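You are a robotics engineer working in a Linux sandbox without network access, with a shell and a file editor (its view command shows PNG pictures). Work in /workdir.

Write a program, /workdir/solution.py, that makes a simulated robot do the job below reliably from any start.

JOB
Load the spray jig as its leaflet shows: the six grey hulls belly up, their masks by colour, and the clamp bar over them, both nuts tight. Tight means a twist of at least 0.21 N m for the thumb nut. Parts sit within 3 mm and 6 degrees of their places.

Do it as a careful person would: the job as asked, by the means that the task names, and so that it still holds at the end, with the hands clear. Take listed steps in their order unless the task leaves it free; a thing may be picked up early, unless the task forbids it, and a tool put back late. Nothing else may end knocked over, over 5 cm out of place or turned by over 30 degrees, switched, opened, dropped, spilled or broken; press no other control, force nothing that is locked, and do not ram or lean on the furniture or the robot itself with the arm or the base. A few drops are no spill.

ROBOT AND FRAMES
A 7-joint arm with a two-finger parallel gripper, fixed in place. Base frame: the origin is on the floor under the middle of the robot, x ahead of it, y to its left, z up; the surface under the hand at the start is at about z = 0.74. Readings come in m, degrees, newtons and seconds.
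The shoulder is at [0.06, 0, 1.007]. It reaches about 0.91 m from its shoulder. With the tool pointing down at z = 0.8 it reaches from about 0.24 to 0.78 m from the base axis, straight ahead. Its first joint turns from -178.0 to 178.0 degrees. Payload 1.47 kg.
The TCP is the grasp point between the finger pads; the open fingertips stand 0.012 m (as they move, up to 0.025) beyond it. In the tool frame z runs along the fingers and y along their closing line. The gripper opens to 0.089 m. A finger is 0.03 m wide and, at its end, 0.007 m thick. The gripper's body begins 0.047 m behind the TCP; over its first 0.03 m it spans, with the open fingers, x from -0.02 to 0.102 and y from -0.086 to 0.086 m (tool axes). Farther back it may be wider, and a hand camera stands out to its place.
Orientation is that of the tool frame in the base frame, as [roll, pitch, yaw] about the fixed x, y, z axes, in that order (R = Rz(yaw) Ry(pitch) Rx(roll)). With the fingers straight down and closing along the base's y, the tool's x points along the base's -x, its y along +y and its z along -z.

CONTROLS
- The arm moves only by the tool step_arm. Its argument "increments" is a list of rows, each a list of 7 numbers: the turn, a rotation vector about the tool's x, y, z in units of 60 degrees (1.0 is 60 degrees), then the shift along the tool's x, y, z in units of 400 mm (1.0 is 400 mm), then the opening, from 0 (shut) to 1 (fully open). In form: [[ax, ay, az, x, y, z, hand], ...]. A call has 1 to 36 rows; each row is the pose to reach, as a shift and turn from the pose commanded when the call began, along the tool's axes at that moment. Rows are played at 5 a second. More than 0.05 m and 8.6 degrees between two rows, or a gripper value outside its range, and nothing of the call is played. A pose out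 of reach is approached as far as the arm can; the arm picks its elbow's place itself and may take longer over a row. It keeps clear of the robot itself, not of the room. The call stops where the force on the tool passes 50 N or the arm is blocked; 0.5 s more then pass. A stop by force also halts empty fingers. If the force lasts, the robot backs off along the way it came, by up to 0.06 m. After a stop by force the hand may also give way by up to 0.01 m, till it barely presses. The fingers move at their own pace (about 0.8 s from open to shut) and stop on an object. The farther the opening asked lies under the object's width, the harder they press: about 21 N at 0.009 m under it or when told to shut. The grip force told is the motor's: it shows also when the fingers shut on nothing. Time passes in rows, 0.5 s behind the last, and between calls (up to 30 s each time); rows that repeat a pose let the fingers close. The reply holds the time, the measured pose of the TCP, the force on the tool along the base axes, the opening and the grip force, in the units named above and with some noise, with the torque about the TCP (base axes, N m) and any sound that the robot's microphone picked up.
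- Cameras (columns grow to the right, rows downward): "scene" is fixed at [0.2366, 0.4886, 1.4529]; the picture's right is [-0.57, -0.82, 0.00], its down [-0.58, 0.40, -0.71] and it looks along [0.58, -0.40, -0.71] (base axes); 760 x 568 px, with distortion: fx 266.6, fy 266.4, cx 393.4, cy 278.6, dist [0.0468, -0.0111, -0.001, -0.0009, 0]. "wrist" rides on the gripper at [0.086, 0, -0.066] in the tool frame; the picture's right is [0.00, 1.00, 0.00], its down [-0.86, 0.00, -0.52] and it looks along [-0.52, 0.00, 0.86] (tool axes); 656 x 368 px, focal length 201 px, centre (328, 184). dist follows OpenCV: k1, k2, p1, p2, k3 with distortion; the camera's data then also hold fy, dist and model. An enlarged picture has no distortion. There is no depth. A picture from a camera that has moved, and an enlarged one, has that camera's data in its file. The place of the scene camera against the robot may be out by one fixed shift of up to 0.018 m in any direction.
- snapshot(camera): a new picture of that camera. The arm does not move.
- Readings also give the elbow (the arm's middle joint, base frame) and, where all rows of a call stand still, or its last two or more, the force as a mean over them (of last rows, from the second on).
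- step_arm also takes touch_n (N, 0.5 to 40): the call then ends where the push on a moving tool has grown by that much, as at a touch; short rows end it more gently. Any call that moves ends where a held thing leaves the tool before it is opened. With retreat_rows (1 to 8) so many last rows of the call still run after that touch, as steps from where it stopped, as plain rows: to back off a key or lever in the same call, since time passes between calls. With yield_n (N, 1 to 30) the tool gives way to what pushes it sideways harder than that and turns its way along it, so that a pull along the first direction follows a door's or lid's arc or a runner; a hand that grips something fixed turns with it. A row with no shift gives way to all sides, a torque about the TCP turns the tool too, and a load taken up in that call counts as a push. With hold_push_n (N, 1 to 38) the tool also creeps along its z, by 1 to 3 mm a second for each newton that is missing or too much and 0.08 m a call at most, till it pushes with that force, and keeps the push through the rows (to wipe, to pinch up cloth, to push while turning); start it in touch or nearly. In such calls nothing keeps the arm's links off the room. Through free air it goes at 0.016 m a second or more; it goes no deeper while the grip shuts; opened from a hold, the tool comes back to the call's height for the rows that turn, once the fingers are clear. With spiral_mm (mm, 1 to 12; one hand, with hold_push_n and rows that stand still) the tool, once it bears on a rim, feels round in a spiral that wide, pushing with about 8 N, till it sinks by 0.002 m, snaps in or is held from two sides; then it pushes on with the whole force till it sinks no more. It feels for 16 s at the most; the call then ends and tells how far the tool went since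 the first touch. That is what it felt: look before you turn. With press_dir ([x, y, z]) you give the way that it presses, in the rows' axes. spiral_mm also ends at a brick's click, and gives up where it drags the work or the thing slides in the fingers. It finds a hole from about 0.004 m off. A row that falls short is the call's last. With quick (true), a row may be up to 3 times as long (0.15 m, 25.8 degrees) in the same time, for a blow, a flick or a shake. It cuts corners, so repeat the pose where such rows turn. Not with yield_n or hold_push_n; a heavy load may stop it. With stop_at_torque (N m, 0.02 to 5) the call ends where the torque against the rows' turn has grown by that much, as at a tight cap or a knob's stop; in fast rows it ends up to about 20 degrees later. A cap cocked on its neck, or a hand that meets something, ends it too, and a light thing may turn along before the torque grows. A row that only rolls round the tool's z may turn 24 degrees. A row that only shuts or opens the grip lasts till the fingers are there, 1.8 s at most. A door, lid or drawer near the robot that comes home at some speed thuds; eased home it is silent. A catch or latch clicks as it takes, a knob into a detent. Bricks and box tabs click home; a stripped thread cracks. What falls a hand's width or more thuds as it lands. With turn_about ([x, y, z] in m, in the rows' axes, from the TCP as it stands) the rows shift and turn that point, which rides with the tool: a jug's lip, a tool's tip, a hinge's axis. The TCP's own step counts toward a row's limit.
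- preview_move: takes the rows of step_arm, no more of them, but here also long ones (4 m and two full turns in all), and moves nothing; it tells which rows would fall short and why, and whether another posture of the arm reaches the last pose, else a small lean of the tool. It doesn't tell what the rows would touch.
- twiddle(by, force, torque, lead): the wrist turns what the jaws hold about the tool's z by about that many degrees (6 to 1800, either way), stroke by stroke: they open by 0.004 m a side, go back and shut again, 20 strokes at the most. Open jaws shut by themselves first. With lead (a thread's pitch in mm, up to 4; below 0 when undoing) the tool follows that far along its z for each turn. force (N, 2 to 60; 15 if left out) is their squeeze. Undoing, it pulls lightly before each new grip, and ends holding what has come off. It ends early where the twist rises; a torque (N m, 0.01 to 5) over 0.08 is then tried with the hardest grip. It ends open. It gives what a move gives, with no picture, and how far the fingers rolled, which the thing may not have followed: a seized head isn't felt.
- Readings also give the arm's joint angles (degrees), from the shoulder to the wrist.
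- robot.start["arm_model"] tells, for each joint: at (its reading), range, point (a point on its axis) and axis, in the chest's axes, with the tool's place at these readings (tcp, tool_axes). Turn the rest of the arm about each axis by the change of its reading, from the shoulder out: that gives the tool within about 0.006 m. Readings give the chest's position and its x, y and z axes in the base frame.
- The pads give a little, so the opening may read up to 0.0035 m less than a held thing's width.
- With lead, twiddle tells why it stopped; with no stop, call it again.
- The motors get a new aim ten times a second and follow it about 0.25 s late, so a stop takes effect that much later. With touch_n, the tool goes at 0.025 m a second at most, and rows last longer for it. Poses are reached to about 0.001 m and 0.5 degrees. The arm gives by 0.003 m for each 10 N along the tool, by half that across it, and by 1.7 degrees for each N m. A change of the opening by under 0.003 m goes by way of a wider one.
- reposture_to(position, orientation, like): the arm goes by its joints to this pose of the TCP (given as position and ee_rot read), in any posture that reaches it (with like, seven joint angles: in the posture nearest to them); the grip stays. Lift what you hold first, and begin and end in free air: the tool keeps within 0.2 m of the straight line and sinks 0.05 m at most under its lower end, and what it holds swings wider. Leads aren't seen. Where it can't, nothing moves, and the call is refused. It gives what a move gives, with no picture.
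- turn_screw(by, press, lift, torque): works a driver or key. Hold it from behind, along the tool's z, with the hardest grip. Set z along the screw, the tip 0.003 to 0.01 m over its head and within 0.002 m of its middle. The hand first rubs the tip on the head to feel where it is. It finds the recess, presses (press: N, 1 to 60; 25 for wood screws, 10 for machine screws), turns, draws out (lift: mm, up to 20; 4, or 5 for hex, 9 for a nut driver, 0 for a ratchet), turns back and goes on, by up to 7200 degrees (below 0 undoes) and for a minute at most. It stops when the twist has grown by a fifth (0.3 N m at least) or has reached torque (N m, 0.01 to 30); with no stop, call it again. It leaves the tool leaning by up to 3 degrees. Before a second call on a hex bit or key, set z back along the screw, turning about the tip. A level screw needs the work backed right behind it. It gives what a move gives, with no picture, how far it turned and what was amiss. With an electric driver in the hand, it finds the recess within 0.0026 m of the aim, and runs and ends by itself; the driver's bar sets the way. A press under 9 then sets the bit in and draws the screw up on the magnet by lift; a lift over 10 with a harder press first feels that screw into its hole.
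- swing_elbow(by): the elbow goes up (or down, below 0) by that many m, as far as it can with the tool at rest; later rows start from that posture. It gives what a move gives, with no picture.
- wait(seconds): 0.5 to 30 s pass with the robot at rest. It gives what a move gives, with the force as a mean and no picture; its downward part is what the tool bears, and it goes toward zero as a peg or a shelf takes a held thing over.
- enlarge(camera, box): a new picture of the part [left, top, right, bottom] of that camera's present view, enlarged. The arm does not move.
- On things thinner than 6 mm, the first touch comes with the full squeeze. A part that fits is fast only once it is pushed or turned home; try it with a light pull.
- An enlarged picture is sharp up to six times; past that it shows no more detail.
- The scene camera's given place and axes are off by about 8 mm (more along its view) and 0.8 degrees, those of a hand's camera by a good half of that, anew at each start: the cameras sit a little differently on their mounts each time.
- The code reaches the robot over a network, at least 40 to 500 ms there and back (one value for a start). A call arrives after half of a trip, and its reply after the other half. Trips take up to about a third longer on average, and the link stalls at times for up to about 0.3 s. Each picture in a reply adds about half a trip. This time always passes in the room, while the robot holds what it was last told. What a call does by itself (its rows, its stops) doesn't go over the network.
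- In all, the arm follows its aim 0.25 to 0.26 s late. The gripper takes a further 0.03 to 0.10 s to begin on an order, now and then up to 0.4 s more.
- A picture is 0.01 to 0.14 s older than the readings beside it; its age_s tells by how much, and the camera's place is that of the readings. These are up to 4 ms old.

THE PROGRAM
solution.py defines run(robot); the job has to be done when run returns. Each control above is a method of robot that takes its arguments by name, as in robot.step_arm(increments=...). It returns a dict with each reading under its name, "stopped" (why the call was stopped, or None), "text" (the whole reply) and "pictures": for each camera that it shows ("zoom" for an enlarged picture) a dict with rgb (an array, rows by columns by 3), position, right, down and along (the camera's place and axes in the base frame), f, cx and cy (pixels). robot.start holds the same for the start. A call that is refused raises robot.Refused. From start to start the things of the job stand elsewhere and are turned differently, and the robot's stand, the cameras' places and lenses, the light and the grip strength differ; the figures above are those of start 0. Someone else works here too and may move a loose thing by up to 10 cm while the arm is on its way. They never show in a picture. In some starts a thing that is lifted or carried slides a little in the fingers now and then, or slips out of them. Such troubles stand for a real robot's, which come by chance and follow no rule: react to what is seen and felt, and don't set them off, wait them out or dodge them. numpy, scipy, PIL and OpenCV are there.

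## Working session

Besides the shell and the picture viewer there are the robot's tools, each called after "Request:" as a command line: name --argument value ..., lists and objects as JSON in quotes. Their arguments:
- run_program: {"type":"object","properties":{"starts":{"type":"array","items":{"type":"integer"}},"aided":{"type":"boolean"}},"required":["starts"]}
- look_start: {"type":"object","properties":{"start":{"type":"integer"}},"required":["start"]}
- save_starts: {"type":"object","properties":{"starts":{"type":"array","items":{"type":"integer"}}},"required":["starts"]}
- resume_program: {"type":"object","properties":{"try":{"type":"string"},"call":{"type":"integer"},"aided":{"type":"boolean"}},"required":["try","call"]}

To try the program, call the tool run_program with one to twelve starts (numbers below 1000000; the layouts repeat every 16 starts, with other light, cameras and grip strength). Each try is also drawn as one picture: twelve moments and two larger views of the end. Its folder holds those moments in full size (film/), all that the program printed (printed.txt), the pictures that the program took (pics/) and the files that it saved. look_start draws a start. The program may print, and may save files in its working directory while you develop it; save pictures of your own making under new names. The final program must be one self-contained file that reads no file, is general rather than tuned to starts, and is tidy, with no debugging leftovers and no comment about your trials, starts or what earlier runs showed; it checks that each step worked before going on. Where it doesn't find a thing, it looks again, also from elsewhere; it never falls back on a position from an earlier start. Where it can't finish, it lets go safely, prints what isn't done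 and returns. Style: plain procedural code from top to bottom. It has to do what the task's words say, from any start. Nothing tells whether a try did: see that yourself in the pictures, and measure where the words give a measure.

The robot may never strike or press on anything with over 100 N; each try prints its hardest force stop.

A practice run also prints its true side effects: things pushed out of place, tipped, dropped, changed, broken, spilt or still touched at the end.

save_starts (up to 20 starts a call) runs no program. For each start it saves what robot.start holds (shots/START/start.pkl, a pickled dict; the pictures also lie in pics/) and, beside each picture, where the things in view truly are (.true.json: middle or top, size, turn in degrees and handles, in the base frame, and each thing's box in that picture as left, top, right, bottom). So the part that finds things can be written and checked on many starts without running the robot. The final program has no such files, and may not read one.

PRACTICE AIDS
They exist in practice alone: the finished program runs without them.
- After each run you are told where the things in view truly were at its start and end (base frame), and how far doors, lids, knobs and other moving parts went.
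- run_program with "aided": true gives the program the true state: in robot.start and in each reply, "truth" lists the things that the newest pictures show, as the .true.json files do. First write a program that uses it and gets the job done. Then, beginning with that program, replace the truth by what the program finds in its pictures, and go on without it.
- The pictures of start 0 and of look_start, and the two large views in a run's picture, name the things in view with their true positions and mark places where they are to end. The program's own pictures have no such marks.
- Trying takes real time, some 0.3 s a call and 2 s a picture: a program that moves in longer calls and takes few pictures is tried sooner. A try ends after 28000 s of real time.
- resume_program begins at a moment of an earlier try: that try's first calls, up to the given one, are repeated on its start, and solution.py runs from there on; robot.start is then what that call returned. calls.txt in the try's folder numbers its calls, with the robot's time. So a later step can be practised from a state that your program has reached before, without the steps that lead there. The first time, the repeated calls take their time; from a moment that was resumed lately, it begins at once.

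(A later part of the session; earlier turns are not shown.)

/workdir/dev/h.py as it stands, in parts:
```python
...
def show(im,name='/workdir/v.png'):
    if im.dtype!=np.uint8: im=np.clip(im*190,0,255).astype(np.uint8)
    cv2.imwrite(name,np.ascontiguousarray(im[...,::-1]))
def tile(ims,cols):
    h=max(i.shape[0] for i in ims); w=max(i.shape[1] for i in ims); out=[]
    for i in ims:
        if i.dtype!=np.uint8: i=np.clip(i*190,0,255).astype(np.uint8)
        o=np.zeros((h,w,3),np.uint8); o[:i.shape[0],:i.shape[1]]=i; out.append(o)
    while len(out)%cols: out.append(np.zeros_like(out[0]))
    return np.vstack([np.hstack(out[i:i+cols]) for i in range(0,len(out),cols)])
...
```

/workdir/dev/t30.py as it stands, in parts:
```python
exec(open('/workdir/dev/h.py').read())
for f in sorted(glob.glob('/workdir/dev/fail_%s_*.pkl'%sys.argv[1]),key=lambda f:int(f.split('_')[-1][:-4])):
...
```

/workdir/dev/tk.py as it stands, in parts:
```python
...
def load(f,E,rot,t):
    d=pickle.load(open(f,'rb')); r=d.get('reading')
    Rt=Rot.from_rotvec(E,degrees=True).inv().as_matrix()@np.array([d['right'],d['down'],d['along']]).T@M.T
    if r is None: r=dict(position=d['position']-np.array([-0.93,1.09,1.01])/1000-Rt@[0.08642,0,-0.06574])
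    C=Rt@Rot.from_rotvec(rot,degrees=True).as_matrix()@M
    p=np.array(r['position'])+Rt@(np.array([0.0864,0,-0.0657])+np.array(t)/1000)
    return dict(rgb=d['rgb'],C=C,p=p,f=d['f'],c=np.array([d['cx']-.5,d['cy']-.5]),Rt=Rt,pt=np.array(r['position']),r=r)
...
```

Request:
run_program --starts '[400,401,402,403,404,405,406,407,408,409,410,411]'

```text
start 400: the program ran to its end; ended at 1549 s after 714 calls; force stops 0; side effects: none; picture: runs/039_start400/film.png
truly, at the start (base frame, m): spray jig middle [0.423, 0.01, 0.775], turned -90.0 degrees; primed hull middle [0.257, 0.346, 0.749], turned -100.0 degrees; primed hull middle [0.335, 0.372, 0.749], turned -77.0 degrees; primed hull middle [0.416, 0.393, 0.749], turned -94.0 degrees; primed hull middle [0.495, 0.38, 0.749], turned -92.0 degrees; primed hull middle [0.555, 0.345, 0.749], turned -91.0 degrees; primed hull middle [0.632, 0.369, 0.749], turned 113.0 degrees; spray mask middle [0.42, -0.334, 0.754], turned -92.0 degrees; spray mask middle [0.269, -0.306, 0.754], turned -101.0 degrees; spray mask middle [0.344, -0.325, 0.754], turned -91.0 degrees; spray mask middle [0.55, -0.355, 0.754], turned -89.0 degrees; spray mask middle [0.635, -0.321, 0.754], turned -85.0 degrees; spray mask middle [0.485, -0.33, 0.754], turned -90.0 degrees; clamp bar middle [0.313, 0.01, 0.758], turned -90.0 degrees; spacer sleeve middle [0.355, 0.274, 0.758], turned 92.0 degrees; thick washer middle [0.259, 0.035, 0.755], turned 90.0 degrees
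truly, at the end (base frame, m): spray jig middle [0.423, 0.01, 0.775], turned -90.0 degrees; primed hull middle [0.424, 0.106, 0.761], turned 0.0 degrees; primed hull middle [0.423, -0.022, 0.761], turned 0.0 degrees; primed hull middle [0.423, -0.15, 0.761], turned 0.0 degrees; primed hull middle [0.423, -0.086, 0.761], turned 0.0 degrees; primed hull middle [0.423, 0.042, 0.761], turned 0.0 degrees; primed hull middle [0.424, 0.17, 0.761], turned 0.0 degrees; spray mask middle [0.423, 0.17, 0.775], turned 0.0 degrees; spray mask middle [0.422, -0.022, 0.775], turned 0.0 degrees; spray mask middle [0.423, -0.15, 0.775], turned 180.0 degrees; spray mask middle [0.423, 0.106, 0.775], turned 0.0 degrees; spray mask middle [0.422, -0.086, 0.775], turned 0.0 degrees; spray mask middle [0.423, 0.042, 0.775], turned 0.0 degrees; clamp bar middle [0.423, 0.01, 0.793], turned -90.0 degrees; spacer sleeve middle [0.423, 0.222, 0.77], turned 78.0 degrees; spacer sleeve middle [0.422, -0.202, 0.77], turned -86.0 degrees
Setback: the fingers did not meet the hull.
Setback: a move was cut short: stopped in row 1: the held thing left the tool; the commanded pose is now the measured one.
Setback: a move was cut short: stopped in row 9: the held thing left the tool; the commanded pose is now the measured one.
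The jig is loaded and both nuts are tight.

start 401: the program ran to its end; ended at 1408 s after 699 calls; force stops 0; side effects: none; picture: runs/039_start401/film.png
truly, at the start (base frame, m): spray jig middle [0.473, 0.01, 0.775], turned -90.0 degrees; primed hull middle [0.31, 0.326, 0.749], turned -99.0 degrees; primed hull middle [0.386, 0.341, 0.749], turned -105.0 degrees; primed hull middle [0.465, 0.328, 0.749], turned -91.0 degrees; primed hull middle [0.535, 0.329, 0.749], turned -79.0 degrees; primed hull middle [0.607, 0.361, 0.749], turned -84.0 degrees; primed hull middle [0.685, 0.346, 0.749], turned 92.0 degrees; spray mask middle [0.46, -0.325, 0.754], turned 91.0 degrees; spray mask middle [0.299, -0.279, 0.754], turned -91.0 degrees; spray mask middle [0.369, -0.327, 0.754], turned -85.0 degrees; spray mask middle [0.603, -0.304, 0.754], turned -94.0 degrees; spray mask middle [0.674, -0.337, 0.754], turned -90.0 degrees; spray mask middle [0.524, -0.334, 0.754], turned -89.0 degrees; clamp bar middle [0.367, 0.009, 0.758], turned -89.0 degrees; spacer sleeve middle [0.266, -0.025, 0.758], turned -41.0 degrees; thick washer middle [0.313, 0.033, 0.755], turned 91.0 degrees
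truly, at the end (base frame, m): spray jig middle [0.473, 0.01, 0.775], turned -90.0 degrees; primed hull middle [0.472, 0.106, 0.761], turned 0.0 degrees; primed hull middle [0.471, -0.022, 0.761], turned 0.0 degrees; primed hull middle [0.472, -0.15, 0.761], turned 0.0 degrees; primed hull middle [0.472, -0.086, 0.761], turned 0.0 degrees; primed hull middle [0.472, 0.043, 0.761], turned 0.0 degrees; primed hull middle [0.472, 0.171, 0.761], turned 0.0 degrees; spray mask middle [0.473, 0.17, 0.775], turned 180.0 degrees; spray mask middle [0.473, -0.022, 0.775], turned 0.0 degrees; spray mask middle [0.473, -0.149, 0.775], turned 0.0 degrees; spray mask middle [0.473, 0.106, 0.775], turned 0.0 degrees; spray mask middle [0.472, -0.086, 0.775], turned 0.0 degrees; spray mask middle [0.472, 0.043, 0.775], turned 0.0 degrees; clamp bar middle [0.473, 0.01, 0.793], turned -90.0 degrees; spacer sleeve middle [0.473, 0.222, 0.77], turned 33.0 degrees; spacer sleeve middle [0.472, -0.201, 0.77], turned 157.0 degrees
Setback: a hull is not where it was thought to be.
Setback: a move was cut short: stopped in row 27: the held thing left the tool; the commanded pose is now the measured one.
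The jig is loaded and both nuts are tight.

start 402: the program ran to its end; ended at 1453 s after 693 calls; force stops 0; side effects: none; picture: runs/039_start402/film.png
truly, at the start (base frame, m): spray jig middle [0.398, 0.342, 0.775], turned -45.0 degrees; primed hull middle [0.04, 0.471, 0.749], turned 158.0 degrees; primed hull middle [0.09, 0.535, 0.749], turned -40.0 degrees; primed hull middle [0.174, 0.547, 0.749], turned -36.0 degrees; primed hull middle [0.248, 0.616, 0.749], turned -31.0 degrees; primed hull middle [0.304, 0.678, 0.749], turned 137.0 degrees; primed hull middle [0.314, 0.762, 0.749], turned 135.0 degrees; spray mask middle [0.628, 0.101, 0.754], turned -50.0 degrees; spray mask middle [0.532, -0.007, 0.754], turned -51.0 degrees; spray mask middle [0.583, 0.046, 0.754], turned -43.0 degrees; spray mask middle [0.714, 0.215, 0.754], turned -43.0 degrees; spray mask middle [0.756, 0.273, 0.754], turned 130.0 degrees; spray mask middle [0.682, 0.145, 0.754], turned -45.0 degrees; clamp bar middle [0.32, 0.264, 0.758], turned -45.0 degrees; spacer sleeve middle [0.083, 0.366, 0.758], turned -66.0 degrees; thick washer middle [0.264, 0.243, 0.755], turned 135.0 degrees
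truly, at the end (base frame, m): spray jig middle [0.398, 0.341, 0.775], turned -45.0 degrees; primed hull middle [0.375, 0.364, 0.761], turned 45.0 degrees; primed hull middle [0.466, 0.274, 0.761], turned 45.0 degrees; primed hull middle [0.512, 0.229, 0.761], turned 45.0 degrees; primed hull middle [0.419, 0.318, 0.761], turned 45.0 degrees; primed hull middle [0.33, 0.409, 0.761], turned 45.0 degrees; primed hull middle [0.284, 0.454, 0.761], turned 45.0 degrees; spray mask middle [0.284, 0.454, 0.775], turned 45.0 degrees; spray mask middle [0.421, 0.318, 0.775], turned 45.0 degrees; spray mask middle [0.511, 0.228, 0.775], turned 45.0 degrees; spray mask middle [0.329, 0.409, 0.775], turned 45.0 degrees; spray mask middle [0.465, 0.273, 0.775], turned -135.0 degrees; spray mask middle [0.375, 0.364, 0.775], turned 45.0 degrees; clamp bar middle [0.398, 0.342, 0.793], turned -45.0 degrees; spacer sleeve middle [0.248, 0.491, 0.77], turned -85.0 degrees; thumb nut middle [0.248, 0.491, 0.807], turned -147.0 degrees
Setback: the fingers did not meet the hull.
Setback: a move was cut short: stopped in row 8: the held thing left the tool; the commanded pose is now the measured one.
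The jig is loaded and both nuts are tight.

start 403: the program ran to its end; ended at 1272 s after 666 calls; force stops 0; side effects: none; picture: runs/039_start403/film.png
truly, at the start (base frame, m): spray jig middle [0.433, 0.306, 0.775], turned -45.0 degrees; primed hull middle [0.112, 0.401, 0.749], turned -35.0 degrees; primed hull middle [0.162, 0.478, 0.749], turned -48.0 degrees; primed hull middle [0.166, 0.561, 0.749], turned -48.0 degrees; primed hull middle [0.268, 0.571, 0.749], turned -43.0 degrees; primed hull middle [0.29, 0.636, 0.749], turned -46.0 degrees; primed hull middle [0.365, 0.676, 0.749], turned 169.0 degrees; spray mask middle [0.671, 0.05, 0.754], turned -41.0 degrees; spray mask middle [0.527, -0.042, 0.754], turned -54.0 degrees; spray mask middle [0.598, 0.008, 0.754], turned 139.0 degrees; spray mask middle [0.767, 0.159, 0.754], turned -46.0 degrees; spray mask middle [0.83, 0.197, 0.754], turned -39.0 degrees; spray mask middle [0.731, 0.094, 0.754], turned -42.0 degrees; clamp bar middle [0.356, 0.228, 0.758], turned -45.0 degrees; spacer sleeve middle [0.057, 0.478, 0.758], turned -134.0 degrees; thick washer middle [0.3, 0.208, 0.755], turned 135.0 degrees
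truly, at the end (base frame, m): spray jig middle [0.433, 0.306, 0.775], turned -45.0 degrees; primed hull middle [0.365, 0.373, 0.761], turned 45.0 degrees; primed hull middle [0.501, 0.238, 0.761], turned 45.0 degrees; primed hull middle [0.546, 0.192, 0.761], turned 45.0 degrees; primed hull middle [0.457, 0.284, 0.761], turned 45.0 degrees; primed hull middle [0.411, 0.329, 0.761], turned 45.0 degrees; primed hull middle [0.321, 0.42, 0.761], turned 45.0 degrees; spray mask middle [0.321, 0.419, 0.775], turned 45.0 degrees; spray mask middle [0.455, 0.283, 0.775], turned 45.0 degrees; spray mask middle [0.546, 0.192, 0.775], turned -135.0 degrees; spray mask middle [0.366, 0.373, 0.775], turned 45.0 degrees; spray mask middle [0.501, 0.238, 0.775], turned -135.0 degrees; spray mask middle [0.411, 0.328, 0.775], turned 45.0 degrees; clamp bar middle [0.433, 0.306, 0.793], turned -45.0 degrees; spacer sleeve middle [0.283, 0.456, 0.77], turned -149.0 degrees; spacer sleeve middle [0.583, 0.155, 0.77], turned -11.0 degrees
The jig is loaded and both nuts are tight.

start 404: the program ran to its end; ended at 1368 s after 625 calls; force stops 0; side effects: jig nut on the floor; picture: runs/039_start404/film.png
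truly, at the start (base frame, m): spray jig middle [0.433, 0.377, 0.775], turned -45.0 degrees; primed hull middle [0.07, 0.529, 0.749], turned -62.0 degrees; primed hull middle [0.139, 0.573, 0.749], turned -46.0 degrees; primed hull middle [0.191, 0.608, 0.749], turned -44.0 degrees; primed hull middle [0.232, 0.658, 0.749], turned -40.0 degrees; primed hull middle [0.259, 0.737, 0.749], turned -46.0 degrees; primed hull middle [0.317, 0.787, 0.749], turned -64.0 degrees; spray mask middle [0.668, 0.131, 0.754], turned -47.0 degrees; spray mask middle [0.531, 0.047, 0.754], turned -49.0 degrees; spray mask middle [0.612, 0.085, 0.754], turned -42.0 degrees; spray mask middle [0.791, 0.221, 0.754], turned -35.0 degrees; spray mask middle [0.826, 0.292, 0.754], turned -45.0 degrees; spray mask middle [0.722, 0.17, 0.754], turned -47.0 degrees; clamp bar middle [0.356, 0.299, 0.758], turned -45.0 degrees; spacer sleeve middle [0.284, 0.592, 0.758], turned 35.0 degrees; thick washer middle [0.3, 0.279, 0.755], turned 135.0 degrees
truly, at the end (base frame, m): spray jig middle [0.433, 0.376, 0.775], turned -45.0 degrees; primed hull middle [0.41, 0.399, 0.761], turned 45.0 degrees; primed hull middle [0.456, 0.354, 0.761], turned 45.0 degrees; primed hull middle [0.547, 0.264, 0.761], turned 45.0 degrees; primed hull middle [0.501, 0.309, 0.761], turned 45.0 degrees; primed hull middle [0.366, 0.444, 0.761], turned 45.0 degrees; primed hull middle [0.32, 0.489, 0.761], turned 45.0 degrees; spray mask middle [0.32, 0.489, 0.775], turned 45.0 degrees; spray mask middle [0.456, 0.354, 0.775], turned 45.0 degrees; spray mask middle [0.547, 0.264, 0.775], turned 45.0 degrees; spray mask middle [0.366, 0.444, 0.775], turned 45.0 degrees; spray mask middle [0.501, 0.309,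 0.775], turned -135.0 degrees; spray mask middle [0.411, 0.399, 0.775], turned 45.0 degrees; clamp bar middle [0.433, 0.377, 0.793], turned -45.0 degrees; spacer sleeve middle [0.283, 0.526, 0.77], turned 21.0 degrees; spacer sleeve middle [0.583, 0.226, 0.77], turned -108.0 degrees
Setback: a move was cut short: stopped in row 9: the held thing left the tool; the commanded pose is now the measured one.
Setback: a nut is not where it was thought to be.
Setback: a nut is not where it was thought to be.
Setback: no loose nut was found.
Setback: a nut is not where it was thought to be.
Setback: no loose nut was found.
Setback: no loose nut was found.
Not done: 1 x nut not in place.

start 405: the program ran to its end; ended at 1360 s after 613 calls; force stops 0; side effects: none; picture: runs/039_start405/film.png
truly, at the start (base frame, m): spray jig middle [0.363, 0.377, 0.775], turned -45.0 degrees; primed hull middle [0.002, 0.505, 0.749], turned -42.0 degrees; primed hull middle [0.026, 0.568, 0.749], turned -45.0 degrees; primed hull middle [0.098, 0.581, 0.749], turned -44.0 degrees; primed hull middle [0.179, 0.635, 0.749], turned -21.0 degrees; primed hull middle [0.22, 0.71, 0.749], turned -48.0 degrees; primed hull middle [0.282, 0.75, 0.749], turned -44.0 degrees; spray mask middle [0.598, 0.131, 0.754], turned -47.0 degrees; spray mask middle [0.452, 0.048, 0.754], turned -43.0 degrees; spray mask middle [0.582, 0.011, 0.754], turned -46.0 degrees; spray mask middle [0.687, 0.237, 0.754], turned -41.0 degrees; spray mask middle [0.75, 0.295, 0.754], turned -39.0 degrees; spray mask middle [0.647, 0.18, 0.754], turned -45.0 degrees; clamp bar middle [0.265, 0.309, 0.758], turned -46.0 degrees; spacer sleeve middle [0.059, 0.666, 0.758], turned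 -43.0 degrees; thick washer middle [0.209, 0.289, 0.755], turned 134.0 degrees
truly, at the end (base frame, m): spray jig middle [0.363, 0.376, 0.775], turned -45.0 degrees; primed hull middle [0.34, 0.399, 0.761], turned 45.0 degrees; primed hull middle [0.386, 0.355, 0.761], turned 45.0 degrees; primed hull middle [0.475, 0.263, 0.761], turned 45.0 degrees; primed hull middle [0.431, 0.308, 0.761], turned 45.0 degrees; primed hull middle [0.295, 0.445, 0.761], turned 45.0 degrees; primed hull middle [0.249, 0.49, 0.761], turned 45.0 degrees; spray mask middle [0.25, 0.49, 0.775], turned 45.0 degrees; spray mask middle [0.386, 0.354, 0.775], turned 45.0 degrees; spray mask middle [0.476, 0.264, 0.775], turned 45.0 degrees; spray mask middle [0.295, 0.445, 0.775], turned 45.0 degrees; spray mask middle [0.431, 0.309, 0.775], turned 45.0 degrees; spray mask middle [0.34, 0.4, 0.775], turned 45.0 degrees; clamp bar middle [0.363, 0.378, 0.793], turned -45.0 degrees; spacer sleeve middle [0.213, 0.527, 0.77], turned -73.0 degrees; spacer sleeve middle [0.512, 0.227, 0.77], turned 22.0 degrees
The jig is loaded and both nuts are tight.

start 406: the program ran to its end; ended at 1554 s after 667 calls; force stops 0; side effects: none; picture: runs/039_start406/film.png
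truly, at the start (base frame, m): spray jig middle [0.473, -0.04, 0.775], turned -90.0 degrees; primed hull middle [0.303, 0.325, 0.749], turned 58.0 degrees; primed hull middle [0.392, 0.312, 0.749], turned -88.0 degrees; primed hull middle [0.46, 0.296, 0.749], turned -91.0 degrees; primed hull middle [0.532, 0.339, 0.749], turned -94.0 degrees; primed hull middle [0.603, 0.242, 0.749], turned -75.0 degrees; primed hull middle [0.691, 0.302, 0.749], turned -91.0 degrees; spray mask middle [0.465, -0.38, 0.754], turned -92.0 degrees; spray mask middle [0.308, -0.373, 0.754], turned -85.0 degrees; spray mask middle [0.382, -0.359, 0.754], turned -93.0 degrees; spray mask middle [0.607, -0.393, 0.754], turned -89.0 degrees; spray mask middle [0.679, -0.361, 0.754], turned -83.0 degrees; spray mask middle [0.535, -0.38, 0.754], turned -90.0 degrees; clamp bar middle [0.363, -0.04, 0.758], turned -90.0 degrees; spacer sleeve middle [0.322, 0.216, 0.758], turned 130.0 degrees; thick washer middle [0.309, -0.015, 0.755], turned 90.0 degrees
truly, at the end (base frame, m): spray jig middle [0.472, -0.04, 0.775], turned -90.0 degrees; primed hull middle [0.472, -0.008, 0.761], turned 0.0 degrees; primed hull middle [0.473, -0.072, 0.761], turned 0.0 degrees; primed hull middle [0.473, -0.2, 0.761], turned 0.0 degrees; primed hull middle [0.473, -0.136, 0.761], turned 0.0 degrees; primed hull middle [0.472, 0.056, 0.761], turned 0.0 degrees; primed hull middle [0.473, 0.12, 0.761], turned 0.0 degrees; spray mask middle [0.473, 0.12, 0.775], turned 0.0 degrees; spray mask middle [0.472, -0.072, 0.775], turned 0.0 degrees; spray mask middle [0.472, -0.2, 0.775], turned 0.0 degrees; spray mask middle [0.472, 0.056, 0.775], turned 0.0 degrees; spray mask middle [0.472, -0.136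, 0.775], turned 0.0 degrees; spray mask middle [0.473, -0.008, 0.775], turned 0.0 degrees; clamp bar middle [0.472, -0.041, 0.793], turned -90.0 degrees; spacer sleeve middle [0.474, 0.172, 0.77], turned 90.0 degrees; thumb nut middle [0.473, 0.172, 0.807], turned -86.0 degrees
Setback: a move was cut short: stopped in row 14: the held thing left the tool; the commanded pose is now the measured one.
Setback: the sleeve has slipped out of the fingers.
The jig is loaded and both nuts are tight.

start 407: the program ran to its end; ended at 1636 s after 698 calls; force stops 0; side effects: none; picture: runs/039_start407/film.png
truly, at the start (base frame, m): spray jig middle [0.469, 0.342, 0.775], turned -45.0 degrees; primed hull middle [0.151, 0.413, 0.749], turned 160.0 degrees; primed hull middle [0.158, 0.527, 0.749], turned 145.0 degrees; primed hull middle [0.251, 0.545, 0.749], turned -52.0 degrees; primed hull middle [0.292, 0.611, 0.749], turned -38.0 degrees; primed hull middle [0.301, 0.695, 0.749], turned -44.0 degrees; primed hull middle [0.383, 0.734, 0.749], turned -77.0 degrees; spray mask middle [0.73, 0.064, 0.754], turned 134.0 degrees; spray mask middle [0.597, -0.026, 0.754], turned -43.0 degrees; spray mask middle [0.645, 0.038, 0.754], turned -47.0 degrees; spray mask middle [0.798, 0.197, 0.754], turned -40.0 degrees; spray mask middle [0.86, 0.25, 0.754], turned -37.0 degrees; spray mask middle [0.742, 0.148, 0.754], turned -47.0 degrees; clamp bar middle [0.391, 0.264, 0.758], turned -45.0 degrees; spacer sleeve middle [0.212, 0.444, 0.758], turned -153.0 degrees; thick washer middle [0.335, 0.243, 0.755], turned 135.0 degrees
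truly, at the end (base frame, m): spray jig middle [0.469, 0.341, 0.775], turned -45.0 degrees; primed hull middle [0.446, 0.364, 0.761], turned 45.0 degrees; primed hull middle [0.49, 0.318, 0.761], turned 45.0 degrees; primed hull middle [0.582, 0.227, 0.761], turned 45.0 degrees; primed hull middle [0.536, 0.273, 0.761], turned 45.0 degrees; primed hull middle [0.4, 0.408, 0.761], turned 45.0 degrees; primed hull middle [0.356, 0.455, 0.761], turned 45.0 degrees; spray mask middle [0.356, 0.455, 0.775], turned -135.0 degrees; spray mask middle [0.491, 0.318, 0.775], turned 45.0 degrees; spray mask middle [0.582, 0.228, 0.775], turned 45.0 degrees; spray mask middle [0.401, 0.409, 0.775], turned 45.0 degrees; spray mask middle [0.536, 0.273, 0.775], turned 45.0 degrees; spray mask middle [0.446, 0.364, 0.775], turned 45.0 degrees; clamp bar middle [0.469, 0.341, 0.793], turned -45.0 degrees; spacer sleeve middle [0.319, 0.492, 0.77], turned -153.0 degrees; thumb nut middle [0.319, 0.491, 0.807], turned -53.0 degrees
Setback: a mask is not where it was thought to be.
The jig is loaded and both nuts are tight.

start 408: the program ran to its end; ended at 1462 s after 683 calls; force stops 0; side effects: none; picture: runs/039_start408/film.png
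truly, at the start (base frame, m): spray jig middle [0.423, -0.14, 0.775], turned -90.0 degrees; primed hull middle [0.266, 0.229, 0.749], turned -101.0 degrees; primed hull middle [0.343, 0.16, 0.749], turned -76.0 degrees; primed hull middle [0.418, 0.196, 0.749], turned -89.0 degrees; primed hull middle [0.489, 0.198, 0.749], turned -83.0 degrees; primed hull middle [0.555, 0.212, 0.749], turned -92.0 degrees; primed hull middle [0.622, 0.179, 0.749], turned -94.0 degrees; spray mask middle [0.415, -0.48, 0.754], turned -92.0 degrees; spray mask middle [0.263, -0.499, 0.754], turned -83.0 degrees; spray mask middle [0.342, -0.483, 0.754], turned -82.0 degrees; spray mask middle [0.56, -0.438, 0.754], turned -93.0 degrees; spray mask middle [0.639, -0.502, 0.754], turned -88.0 degrees; spray mask middle [0.489, -0.471, 0.754], turned -93.0 degrees; clamp bar middle [0.313, -0.14, 0.758], turned -90.0 degrees; spacer sleeve middle [0.265, 0.107, 0.758], turned -96.0 degrees; thick washer middle [0.259, -0.115, 0.755], turned 90.0 degrees
truly, at the end (base frame, m): spray jig middle [0.422, -0.14, 0.775], turned -90.0 degrees; primed hull middle [0.422, -0.044, 0.761], turned 0.0 degrees; primed hull middle [0.423, -0.172, 0.761], turned 0.0 degrees; primed hull middle [0.423, -0.3, 0.761], turned 0.0 degrees; primed hull middle [0.422, -0.236, 0.761], turned 0.0 degrees; primed hull middle [0.424, -0.108, 0.761], turned 0.0 degrees; primed hull middle [0.423, 0.02, 0.761], turned 0.0 degrees; spray mask middle [0.423, 0.02, 0.775], turned 0.0 degrees; spray mask middle [0.423, -0.171, 0.775], turned 0.0 degrees; spray mask middle [0.423, -0.3, 0.775], turned 0.0 degrees; spray mask middle [0.423, -0.044, 0.775], turned 0.0 degrees; spray mask middle [0.423, -0.235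, 0.775], turned 180.0 degrees; spray mask middle [0.422, -0.108, 0.775], turned 0.0 degrees; clamp bar middle [0.422, -0.14, 0.793], turned -90.0 degrees; spacer sleeve middle [0.423, 0.073, 0.77], turned -96.0 degrees; spacer sleeve middle [0.422, -0.352, 0.77], turned 91.0 degrees
Setback: a move was cut short: stopped in row 1: the held thing left the tool; the commanded pose is now the measured one.
The jig is loaded and both nuts are tight.

start 409: the program ran to its end; ended at 1577 s after 653 calls; force stops 0; side effects: none; picture: runs/039_start409/film.png
truly, at the start (base frame, m): spray jig middle [0.363, 0.377, 0.775], turned -45.0 degrees; primed hull middle [-0.022, 0.52, 0.749], turned -37.0 degrees; primed hull middle [0.091, 0.534, 0.749], turned -55.0 degrees; primed hull middle [0.151, 0.583, 0.749], turned -43.0 degrees; primed hull middle [0.173, 0.66, 0.749], turned -43.0 degrees; primed hull middle [0.206, 0.729, 0.749], turned -47.0 degrees; primed hull middle [0.275, 0.757, 0.749], turned -49.0 degrees; spray mask middle [0.608, 0.121, 0.754], turned -46.0 degrees; spray mask middle [0.49, 0.019, 0.754], turned 130.0 degrees; spray mask middle [0.614, 0.017, 0.754], turned 137.0 degrees; spray mask middle [0.696, 0.242, 0.754], turned -41.0 degrees; spray mask middle [0.802, 0.238, 0.754], turned -41.0 degrees; spray mask middle [0.639, 0.191, 0.754], turned -38.0 degrees; clamp bar middle [0.279, 0.296, 0.758], turned -44.0 degrees; spacer sleeve middle [0.071, 0.431, 0.758], turned -19.0 degrees; thick washer middle [0.223, 0.274, 0.755], turned 136.0 degrees
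truly, at the end (base frame, m): spray jig middle [0.363, 0.377, 0.775], turned -45.0 degrees; primed hull middle [0.34, 0.4, 0.761], turned 45.0 degrees; primed hull middle [0.385, 0.354, 0.761], turned 45.0 degrees; primed hull middle [0.476, 0.263, 0.761], turned 45.0 degrees; primed hull middle [0.43, 0.309, 0.761], turned 45.0 degrees; primed hull middle [0.295, 0.445, 0.761], turned 45.0 degrees; primed hull middle [0.25, 0.49, 0.761], turned 45.0 degrees; spray mask middle [0.25, 0.49, 0.775], turned 45.0 degrees; spray mask middle [0.385, 0.354, 0.775], turned -135.0 degrees; spray mask middle [0.476, 0.264, 0.775], turned -135.0 degrees; spray mask middle [0.295, 0.445, 0.775], turned 45.0 degrees; spray mask middle [0.431, 0.309, 0.775], turned -135.0 degrees; spray mask middle [0.34, 0.399, 0.775], turned 45.0 degrees; clamp bar middle [0.363, 0.377, 0.793], turned -45.0 degrees; thumb nut middle [0.213, 0.527, 0.807], turned 113.0 degrees; thumb nut middle [0.512, 0.227, 0.807], turned -150.0 degrees
Setback: a hull is not where it was thought to be.
The jig is loaded and both nuts are tight.

start 410: the program ran to its end; ended at 1516 s after 700 calls; force stops 0; side effects: none; picture: runs/039_start410/film.png
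truly, at the start (base frame, m): spray jig middle [0.363, 0.377, 0.775], turned -45.0 degrees; primed hull middle [0.027, 0.451, 0.749], turned 124.0 degrees; primed hull middle [0.033, 0.566, 0.749], turned -30.0 degrees; primed hull middle [0.133, 0.584, 0.749], turned -28.0 degrees; primed hull middle [0.194, 0.64, 0.749], turned -47.0 degrees; primed hull middle [0.219, 0.707, 0.749], turned -46.0 degrees; primed hull middle [0.296, 0.745, 0.749], turned -32.0 degrees; spray mask middle [0.598, 0.131, 0.754], turned -47.0 degrees; spray mask middle [0.477, 0.02, 0.754], turned -46.0 degrees; spray mask middle [0.525, 0.082, 0.754], turned -47.0 degrees; spray mask middle [0.69, 0.239, 0.754], turned -48.0 degrees; spray mask middle [0.739, 0.299, 0.754], turned -46.0 degrees; spray mask middle [0.655, 0.179, 0.754], turned -47.0 degrees; clamp bar middle [0.278, 0.315, 0.758], turned -46.0 degrees; spacer sleeve middle [0.068, 0.484, 0.758], turned -58.0 degrees; thick washer middle [0.222, 0.295, 0.755], turned 134.0 degrees
truly, at the end (base frame, m): spray jig middle [0.362, 0.377, 0.775], turned -45.0 degrees; primed hull middle [0.339, 0.399, 0.761], turned 44.0 degrees; primed hull middle [0.385, 0.355, 0.761], turned 45.0 degrees; primed hull middle [0.475, 0.264, 0.761], turned 45.0 degrees; primed hull middle [0.431, 0.309, 0.761], turned 45.0 degrees; primed hull middle [0.295, 0.445, 0.761], turned 45.0 degrees; primed hull middle [0.25, 0.49, 0.761], turned 45.0 degrees; spray mask middle [0.25, 0.49, 0.775], turned 45.0 degrees; spray mask middle [0.385, 0.354, 0.775], turned 45.0 degrees; spray mask middle [0.476, 0.263, 0.775], turned 45.0 degrees; spray mask middle [0.295, 0.445, 0.775], turned 45.0 degrees; spray mask middle [0.43, 0.309,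 0.775], turned 45.0 degrees; spray mask middle [0.339, 0.399, 0.775], turned 45.0 degrees; clamp bar middle [0.362, 0.377, 0.793], turned -45.0 degrees; spacer sleeve middle [0.213, 0.527, 0.77], turned -73.0 degrees; spacer sleeve middle [0.512, 0.226, 0.77], turned 64.0 degrees
Setback: the fingers did not close on the mask as planned.
The jig is loaded and both nuts are tight.

start 411: the program ran to its end; ended at 1264 s after 625 calls; force stops 0; side effects: none; picture: runs/039_start411/film.png
truly, at the start (base frame, m): spray jig middle [0.423, -0.09, 0.775], turned -90.0 degrees; primed hull middle [0.252, 0.272, 0.749], turned 58.0 degrees; primed hull middle [0.332, 0.259, 0.749], turned -90.0 degrees; primed hull middle [0.402, 0.289, 0.749], turned -87.0 degrees; primed hull middle [0.468, 0.257, 0.749], turned -92.0 degrees; primed hull middle [0.56, 0.229, 0.749], turned -93.0 degrees; primed hull middle [0.64, 0.217, 0.749], turned -94.0 degrees; spray mask middle [0.417, -0.413, 0.754], turned -90.0 degrees; spray mask middle [0.271, -0.461, 0.754], turned -82.0 degrees; spray mask middle [0.345, -0.43, 0.754], turned -88.0 degrees; spray mask middle [0.528, -0.358, 0.754], turned 176.0 degrees; spray mask middle [0.625, -0.47, 0.754], turned -98.0 degrees; spray mask middle [0.546, -0.469, 0.754], turned 84.0 degrees; clamp bar middle [0.319, -0.117, 0.758], turned -90.0 degrees; spacer sleeve middle [0.428, 0.178, 0.758], turned 149.0 degrees; thick washer middle [0.265, -0.092, 0.755], turned 90.0 degrees
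truly, at the end (base frame, m): spray jig middle [0.422, -0.09, 0.775], turned -90.0 degrees; primed hull middle [0.423, 0.005, 0.761], turned 0.0 degrees; primed hull middle [0.421, -0.123, 0.761], turned 0.0 degrees; primed hull middle [0.422, -0.251, 0.761], turned 0.0 degrees; primed hull middle [0.422, -0.186, 0.761], turned 0.0 degrees; primed hull middle [0.423, -0.059, 0.761], turned 0.0 degrees; primed hull middle [0.422, 0.069, 0.761], turned 0.0 degrees; spray mask middle [0.423, 0.069, 0.775], turned 0.0 degrees; spray mask middle [0.422, -0.123, 0.775], turned 0.0 degrees; spray mask middle [0.422, -0.059, 0.775], turned 0.0 degrees; spray mask middle [0.423, 0.005, 0.775], turned 0.0 degrees; spray mask middle [0.422, -0.187, 0.775], turned 0.0 degrees; spray mask middle [0.422, -0.25, 0.775], turned 0.0 degrees; clamp bar middle [0.422, -0.091, 0.793], turned -90.0 degrees; spacer sleeve middle [0.422, 0.122, 0.77], turned 150.0 degrees; spacer sleeve middle [0.422, -0.303, 0.77], turned 115.0 degrees
The jig is loaded and both nuts are tight.
```

```bash
cd /workdir; ls runs/039_start404 runs/039_start404/film; ls runs/039_start404/pics | wc -l; grep -n "left the tool\|thud\|sound" runs/039_start404/calls.txt | head; tail -75 runs/039_start404/calls.txt | cut -c1-170 | head -20
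```

```text
runs/039_start404:
calls.txt
film
film.png
pics
printed.txt
solution.py

runs/039_start404/film:
00_0s.png
01_39s.png
02_89s.png
03_133s.png
04_191s.png
05_287s.png
06_444s.png
07_630s.png
08_819s.png
09_966s.png
10_1190s.png
11_1368s.png
280
551 1199.0 s step_arm
552 1202.2 s step_arm
553 1203.2 s step_arm
554 1203.4 s enlarge
555 1203.7 s enlarge
556 1208.2 s step_arm
557 1209.0 s step_arm
558 1209.2 s enlarge
559 1218.1 s step_arm
560 1219.0 s step_arm
561 1219.2 s enlarge
562 1227.4 s step_arm
563 1228.2 s step_arm
564 1228.4 s enlarge
565 1237.0 s step_arm
566 1238.0 s step_arm
567 1238.2 s enlarge
568 1240.0 s step_arm
569 1240.8 s step_arm
570 1242.0 s step_arm
```

View /workdir/runs/039_start404/film.png

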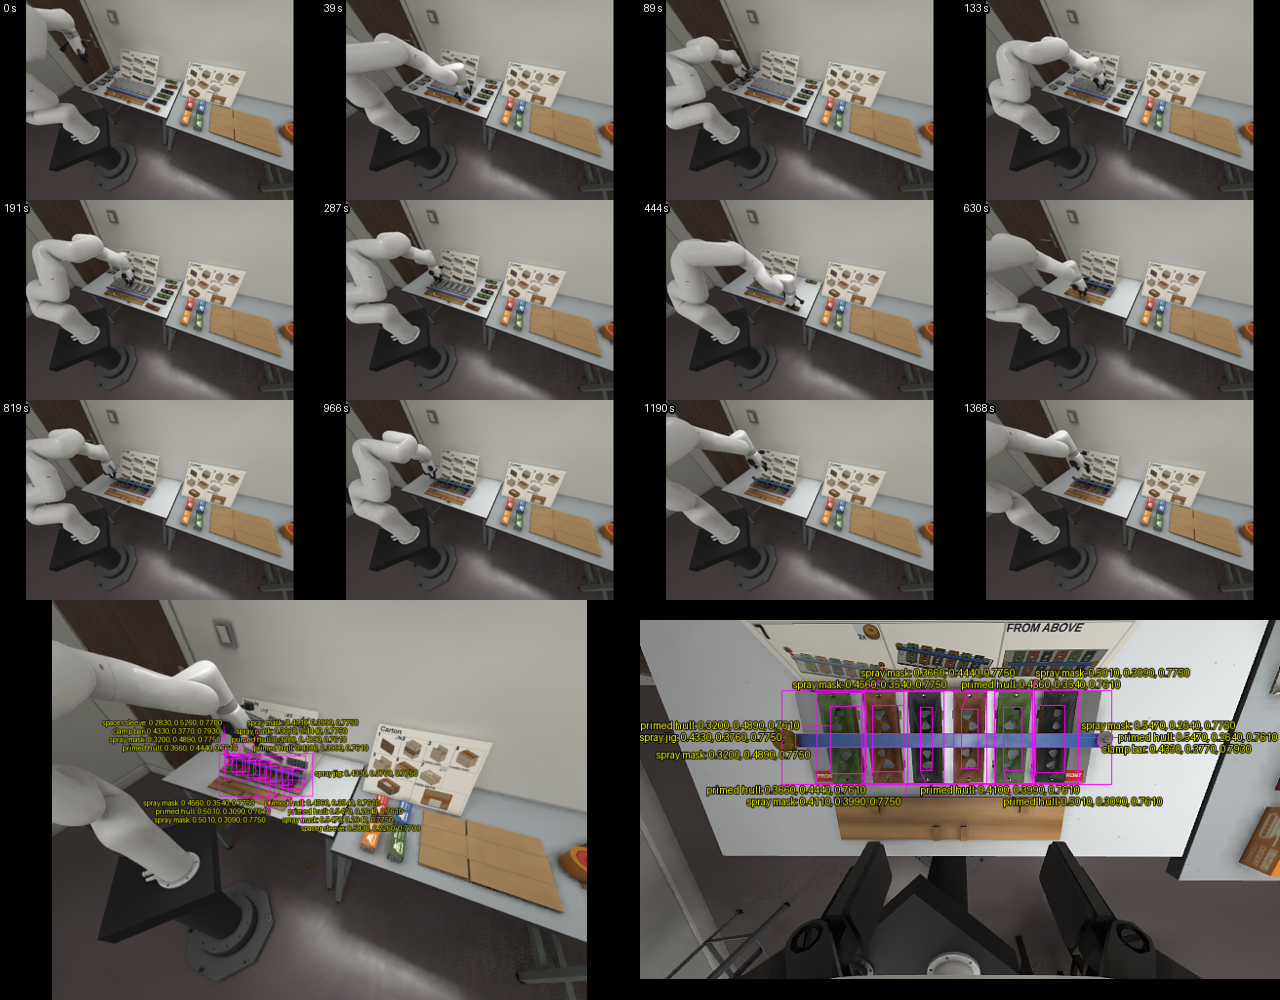

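```bash
cd /workdir; grep -n "twiddle" runs/039_start404/calls.txt; sed -n '478,520p' runs/039_start404/calls.txt | tr '\n' ';'; echo; ls runs/039_start404/pics | grep png | tail -62 | head -22 | tr '\n' ' '; cat runs/039_start404/pics/$(ls runs/039_start404/pics | grep json | tail -1)
```

```text
495:495 1066.8 s twiddle
478 934.3 s step_arm;479 942.2 s step_arm;480 949.7 s step_arm;481 950.8 s step_arm;482 951.0 s enlarge;483 954.2 s step_arm;484 955.1 s step_arm;485 956.7 s step_arm;486 957.6 s step_arm;487 965.5 s step_arm;488 973.4 s step_arm;489 980.9 s step_arm;490 982.0 s step_arm;491 982.2 s enlarge;492 985.7 s step_arm;493 986.6 s step_arm;494 988.2 s step_arm;495 1066.8 s twiddle;496 1068.2 s step_arm;497 1068.4 s enlarge;498 1069.9 s step_arm;499 1074.7 s step_arm;500 1074.9 s enlarge;501 1084.0 s step_arm;502 1084.2 s enlarge;503 1092.8 s step_arm;504 1094.9 s step_arm;505 1095.9 s step_arm;506 1097.1 s step_arm;507 1098.4 s step_arm;508 1102.4 s step_arm;509 1103.3 s step_arm;510 1104.7 s step_arm;511 1105.7 s step_arm;512 1108.5 s step_arm;513 1109.4 s step_arm;514 1109.6 s enlarge;515 1110.0 s enlarge;516 1114.4 s step_arm;517 1115.3 s step_arm;518 1115.5 s enlarge;519 1124.1 s step_arm;520 1125.0 s step_arm;
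403_zoom.png 409_zoom.png 412_zoom.png 413_zoom.png 415_zoom.png 421_zoom.png 429_zoom.png 433_zoom.png 443_zoom.png 451_zoom.png 458_zoom.png 464_zoom.png 473_zoom.png 480_zoom.png 491_zoom.png 502_zoom.png 514_zoom.png 524_zoom.png 533_zoom.png 543_zoom.png 550_zoom.png 553_zoom.png {"position": [0.4492, 0.3573, 1.0661], "right": [0.7085, -0.7057, -0.0023], "down": [-0.6773, -0.6808, 0.279], "along": [-0.1984, -0.1961, -0.9602], "f": 328.5, "cx": 350.8, "cy": 292.5, "age_s": 0.05}
```

```bash
cd /workdir; ls runs/039_start404/pics | grep png | tail -50 | tr '\n' ' '; cat > dev/pp.py <<'E'
# pp.py cols scale run:idx,idx (negative indices into the sorted pictures)
exec(open('/workdir/dev/h.py').read())
ims=[]
for a in sys.argv[3:]:
    run,ns=a.split(':'); fs=sorted(glob.glob(f'/workdir/runs/{run}/pics/*.png'))
    for n in ns.split(','):
        f=fs[int(n)]; im=cv2.resize(cv2.imread(f)[...,::-1],None,fx=float(sys.argv[2]),fy=float(sys.argv[2]),interpolation=cv2.INTER_AREA).copy()
        cv2.putText(im,run[-3:]+' '+n+' '+os.path.basename(f)[:3],(3,14),0,.5,(255,255,0),1); ims.append(im)
show(tile(ims,int(sys.argv[1])))
E
grep -c enlarge runs/039_start404/calls.txt; awk '/enlarge/{n++; if($1>=495) printf "%d:%s ", n, $1}' runs/039_start404/calls.txt
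```

```text
473_zoom.png 480_zoom.png 491_zoom.png 502_zoom.png 514_zoom.png 524_zoom.png 533_zoom.png 543_zoom.png 550_zoom.png 553_zoom.png 555_zoom.png 567_zoom.png 568_zoom.png 571_zoom.png 575_zoom.png 578_zoom.png 581_zoom.png 583_zoom.png 588_zoom.png 589_zoom.png 592_zoom.png 595_zoom.png 598_zoom.png 602_zoom.png 604_zoom.png 609_zoom.png 610_zoom.png 613_zoom.png 616_zoom.png 619_zoom.png 622_zoom.png 627_zoom.png 628_zoom.png 631_zoom.png 635_zoom.png 638_zoom.png 641_zoom.png 643_zoom.png 648_zoom.png 649_zoom.png 652_zoom.png 655_zoom.png 658_zoom.png 662_zoom.png 667_zoom.png 668_zoom.png 671_zoom.png 674_zoom.png 677_zoom.png 680_zoom.png 138
97:497 98:500 99:502 100:514 101:515 102:518 103:521 104:524 105:527 106:529 107:534 108:535 109:538 110:541 111:544 112:547 113:549 114:554 115:555 116:558 117:561 118:564 119:567 120:572 121:573 122:576 123:579 124:582 125:585 126:587 127:592 128:593 129:596 130:599 131:602 132:605 133:610 134:611 135:614 136:617 137:620 138:623 
```

```bash
cd /workdir; python dev/pp.py 3 0.75 039_start404:12,96,97,98,99,100,101,102,103,104,105,13
```

```text
(no output)
```

View /workdir/v.png

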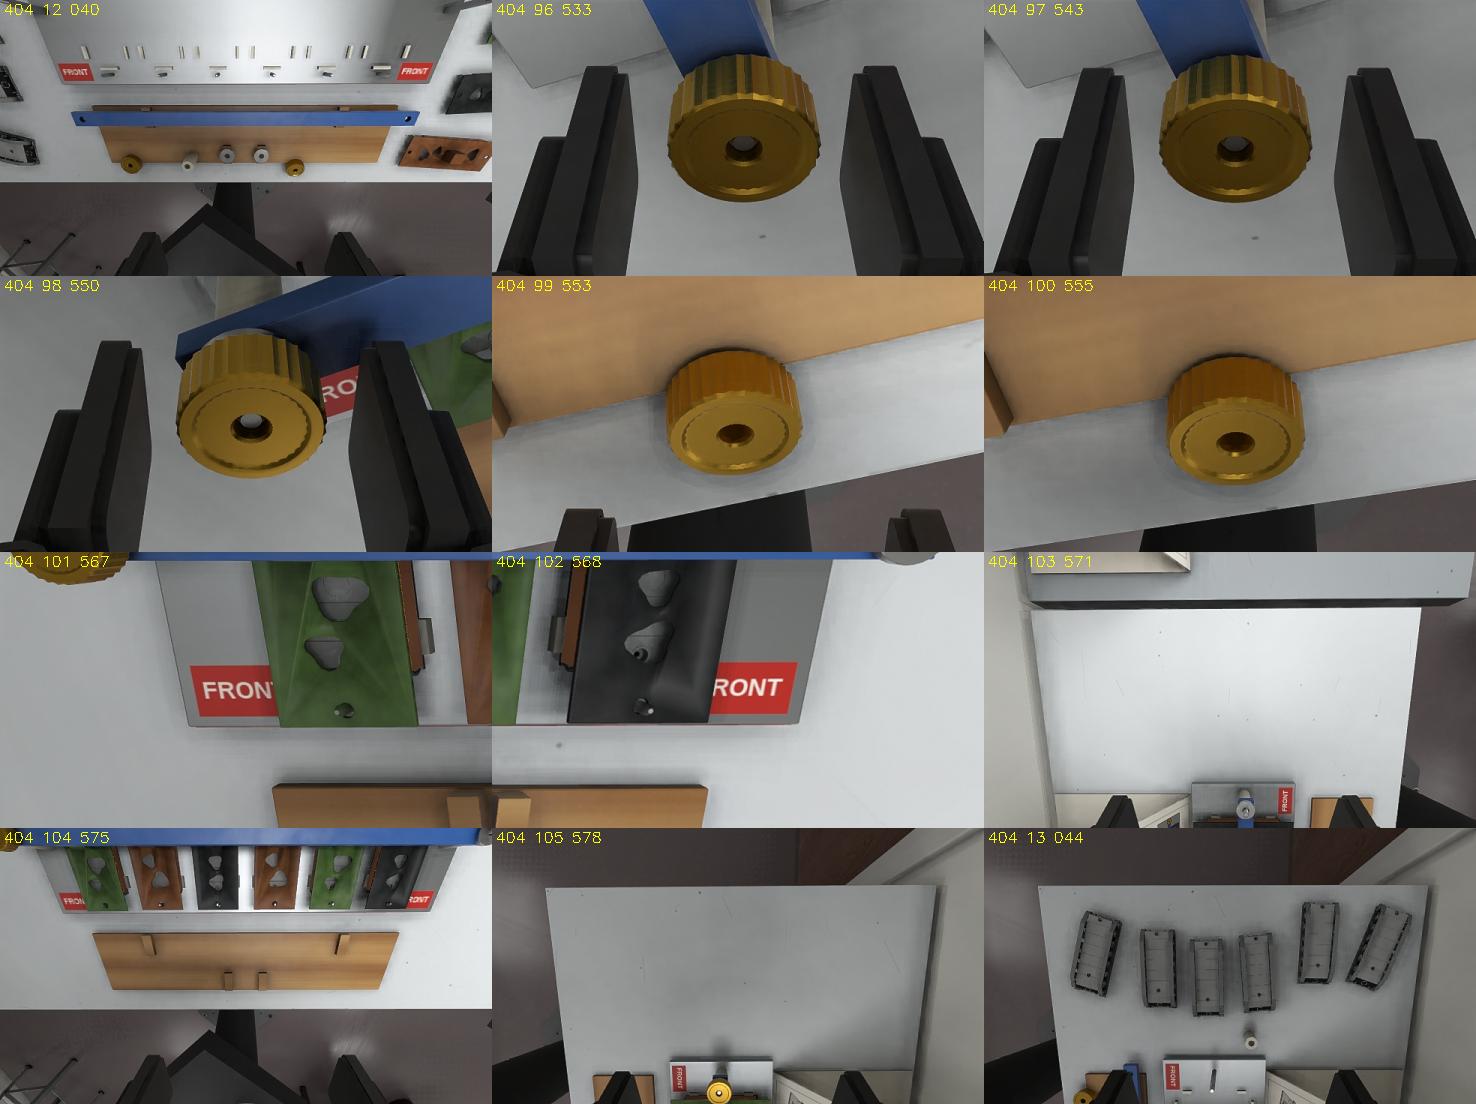

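```bash
cd /workdir; cat > dev/sb.py <<'E'
# sb.py run: picture indices at which a recovery survey begins (two label pictures followed by wide views)
import sys,glob,json,re
for run in sys.argv[1:]:
    fs=sorted(glob.glob(f'/workdir/runs/{run}/pics/*.json')); J=[json.load(open(f)) for f in fs]
    z=[j['position'][2] for j in J]; f=[j.get('f',0) for j in J]
    print(run,[i for i in range(16,len(J)-3) if z[i]>1.0 and z[i-1]<1.0 and z[i+2]>1.0 and z[i+3]>1.0 and z[min(i+4,len(J)-1)]>1.0],len(J))
E
python dev/sb.py 039_start400 039_start401 039_start402 039_start406 039_start407 039_start408 039_start409 039_start410
```

```text
039_start400 [32, 48, 58] 142
039_start401 [20, 106] 131
039_start402 [31, 111] 136
039_start406 [53, 67] 134
039_start407 [55] 129
039_start408 [104] 131
039_start409 [21] 126
039_start410 [42] 130
```

```bash
cd /workdir; python dev/pp.py 4 0.58 039_start400:13,30,31,36 039_start402:12,29,30,35 039_start410:10,40,41,44 039_start406:52,55,65,66 039_start401:105,108,109,112 039_start408:103,106,107,110
```

```text
(no output)
```

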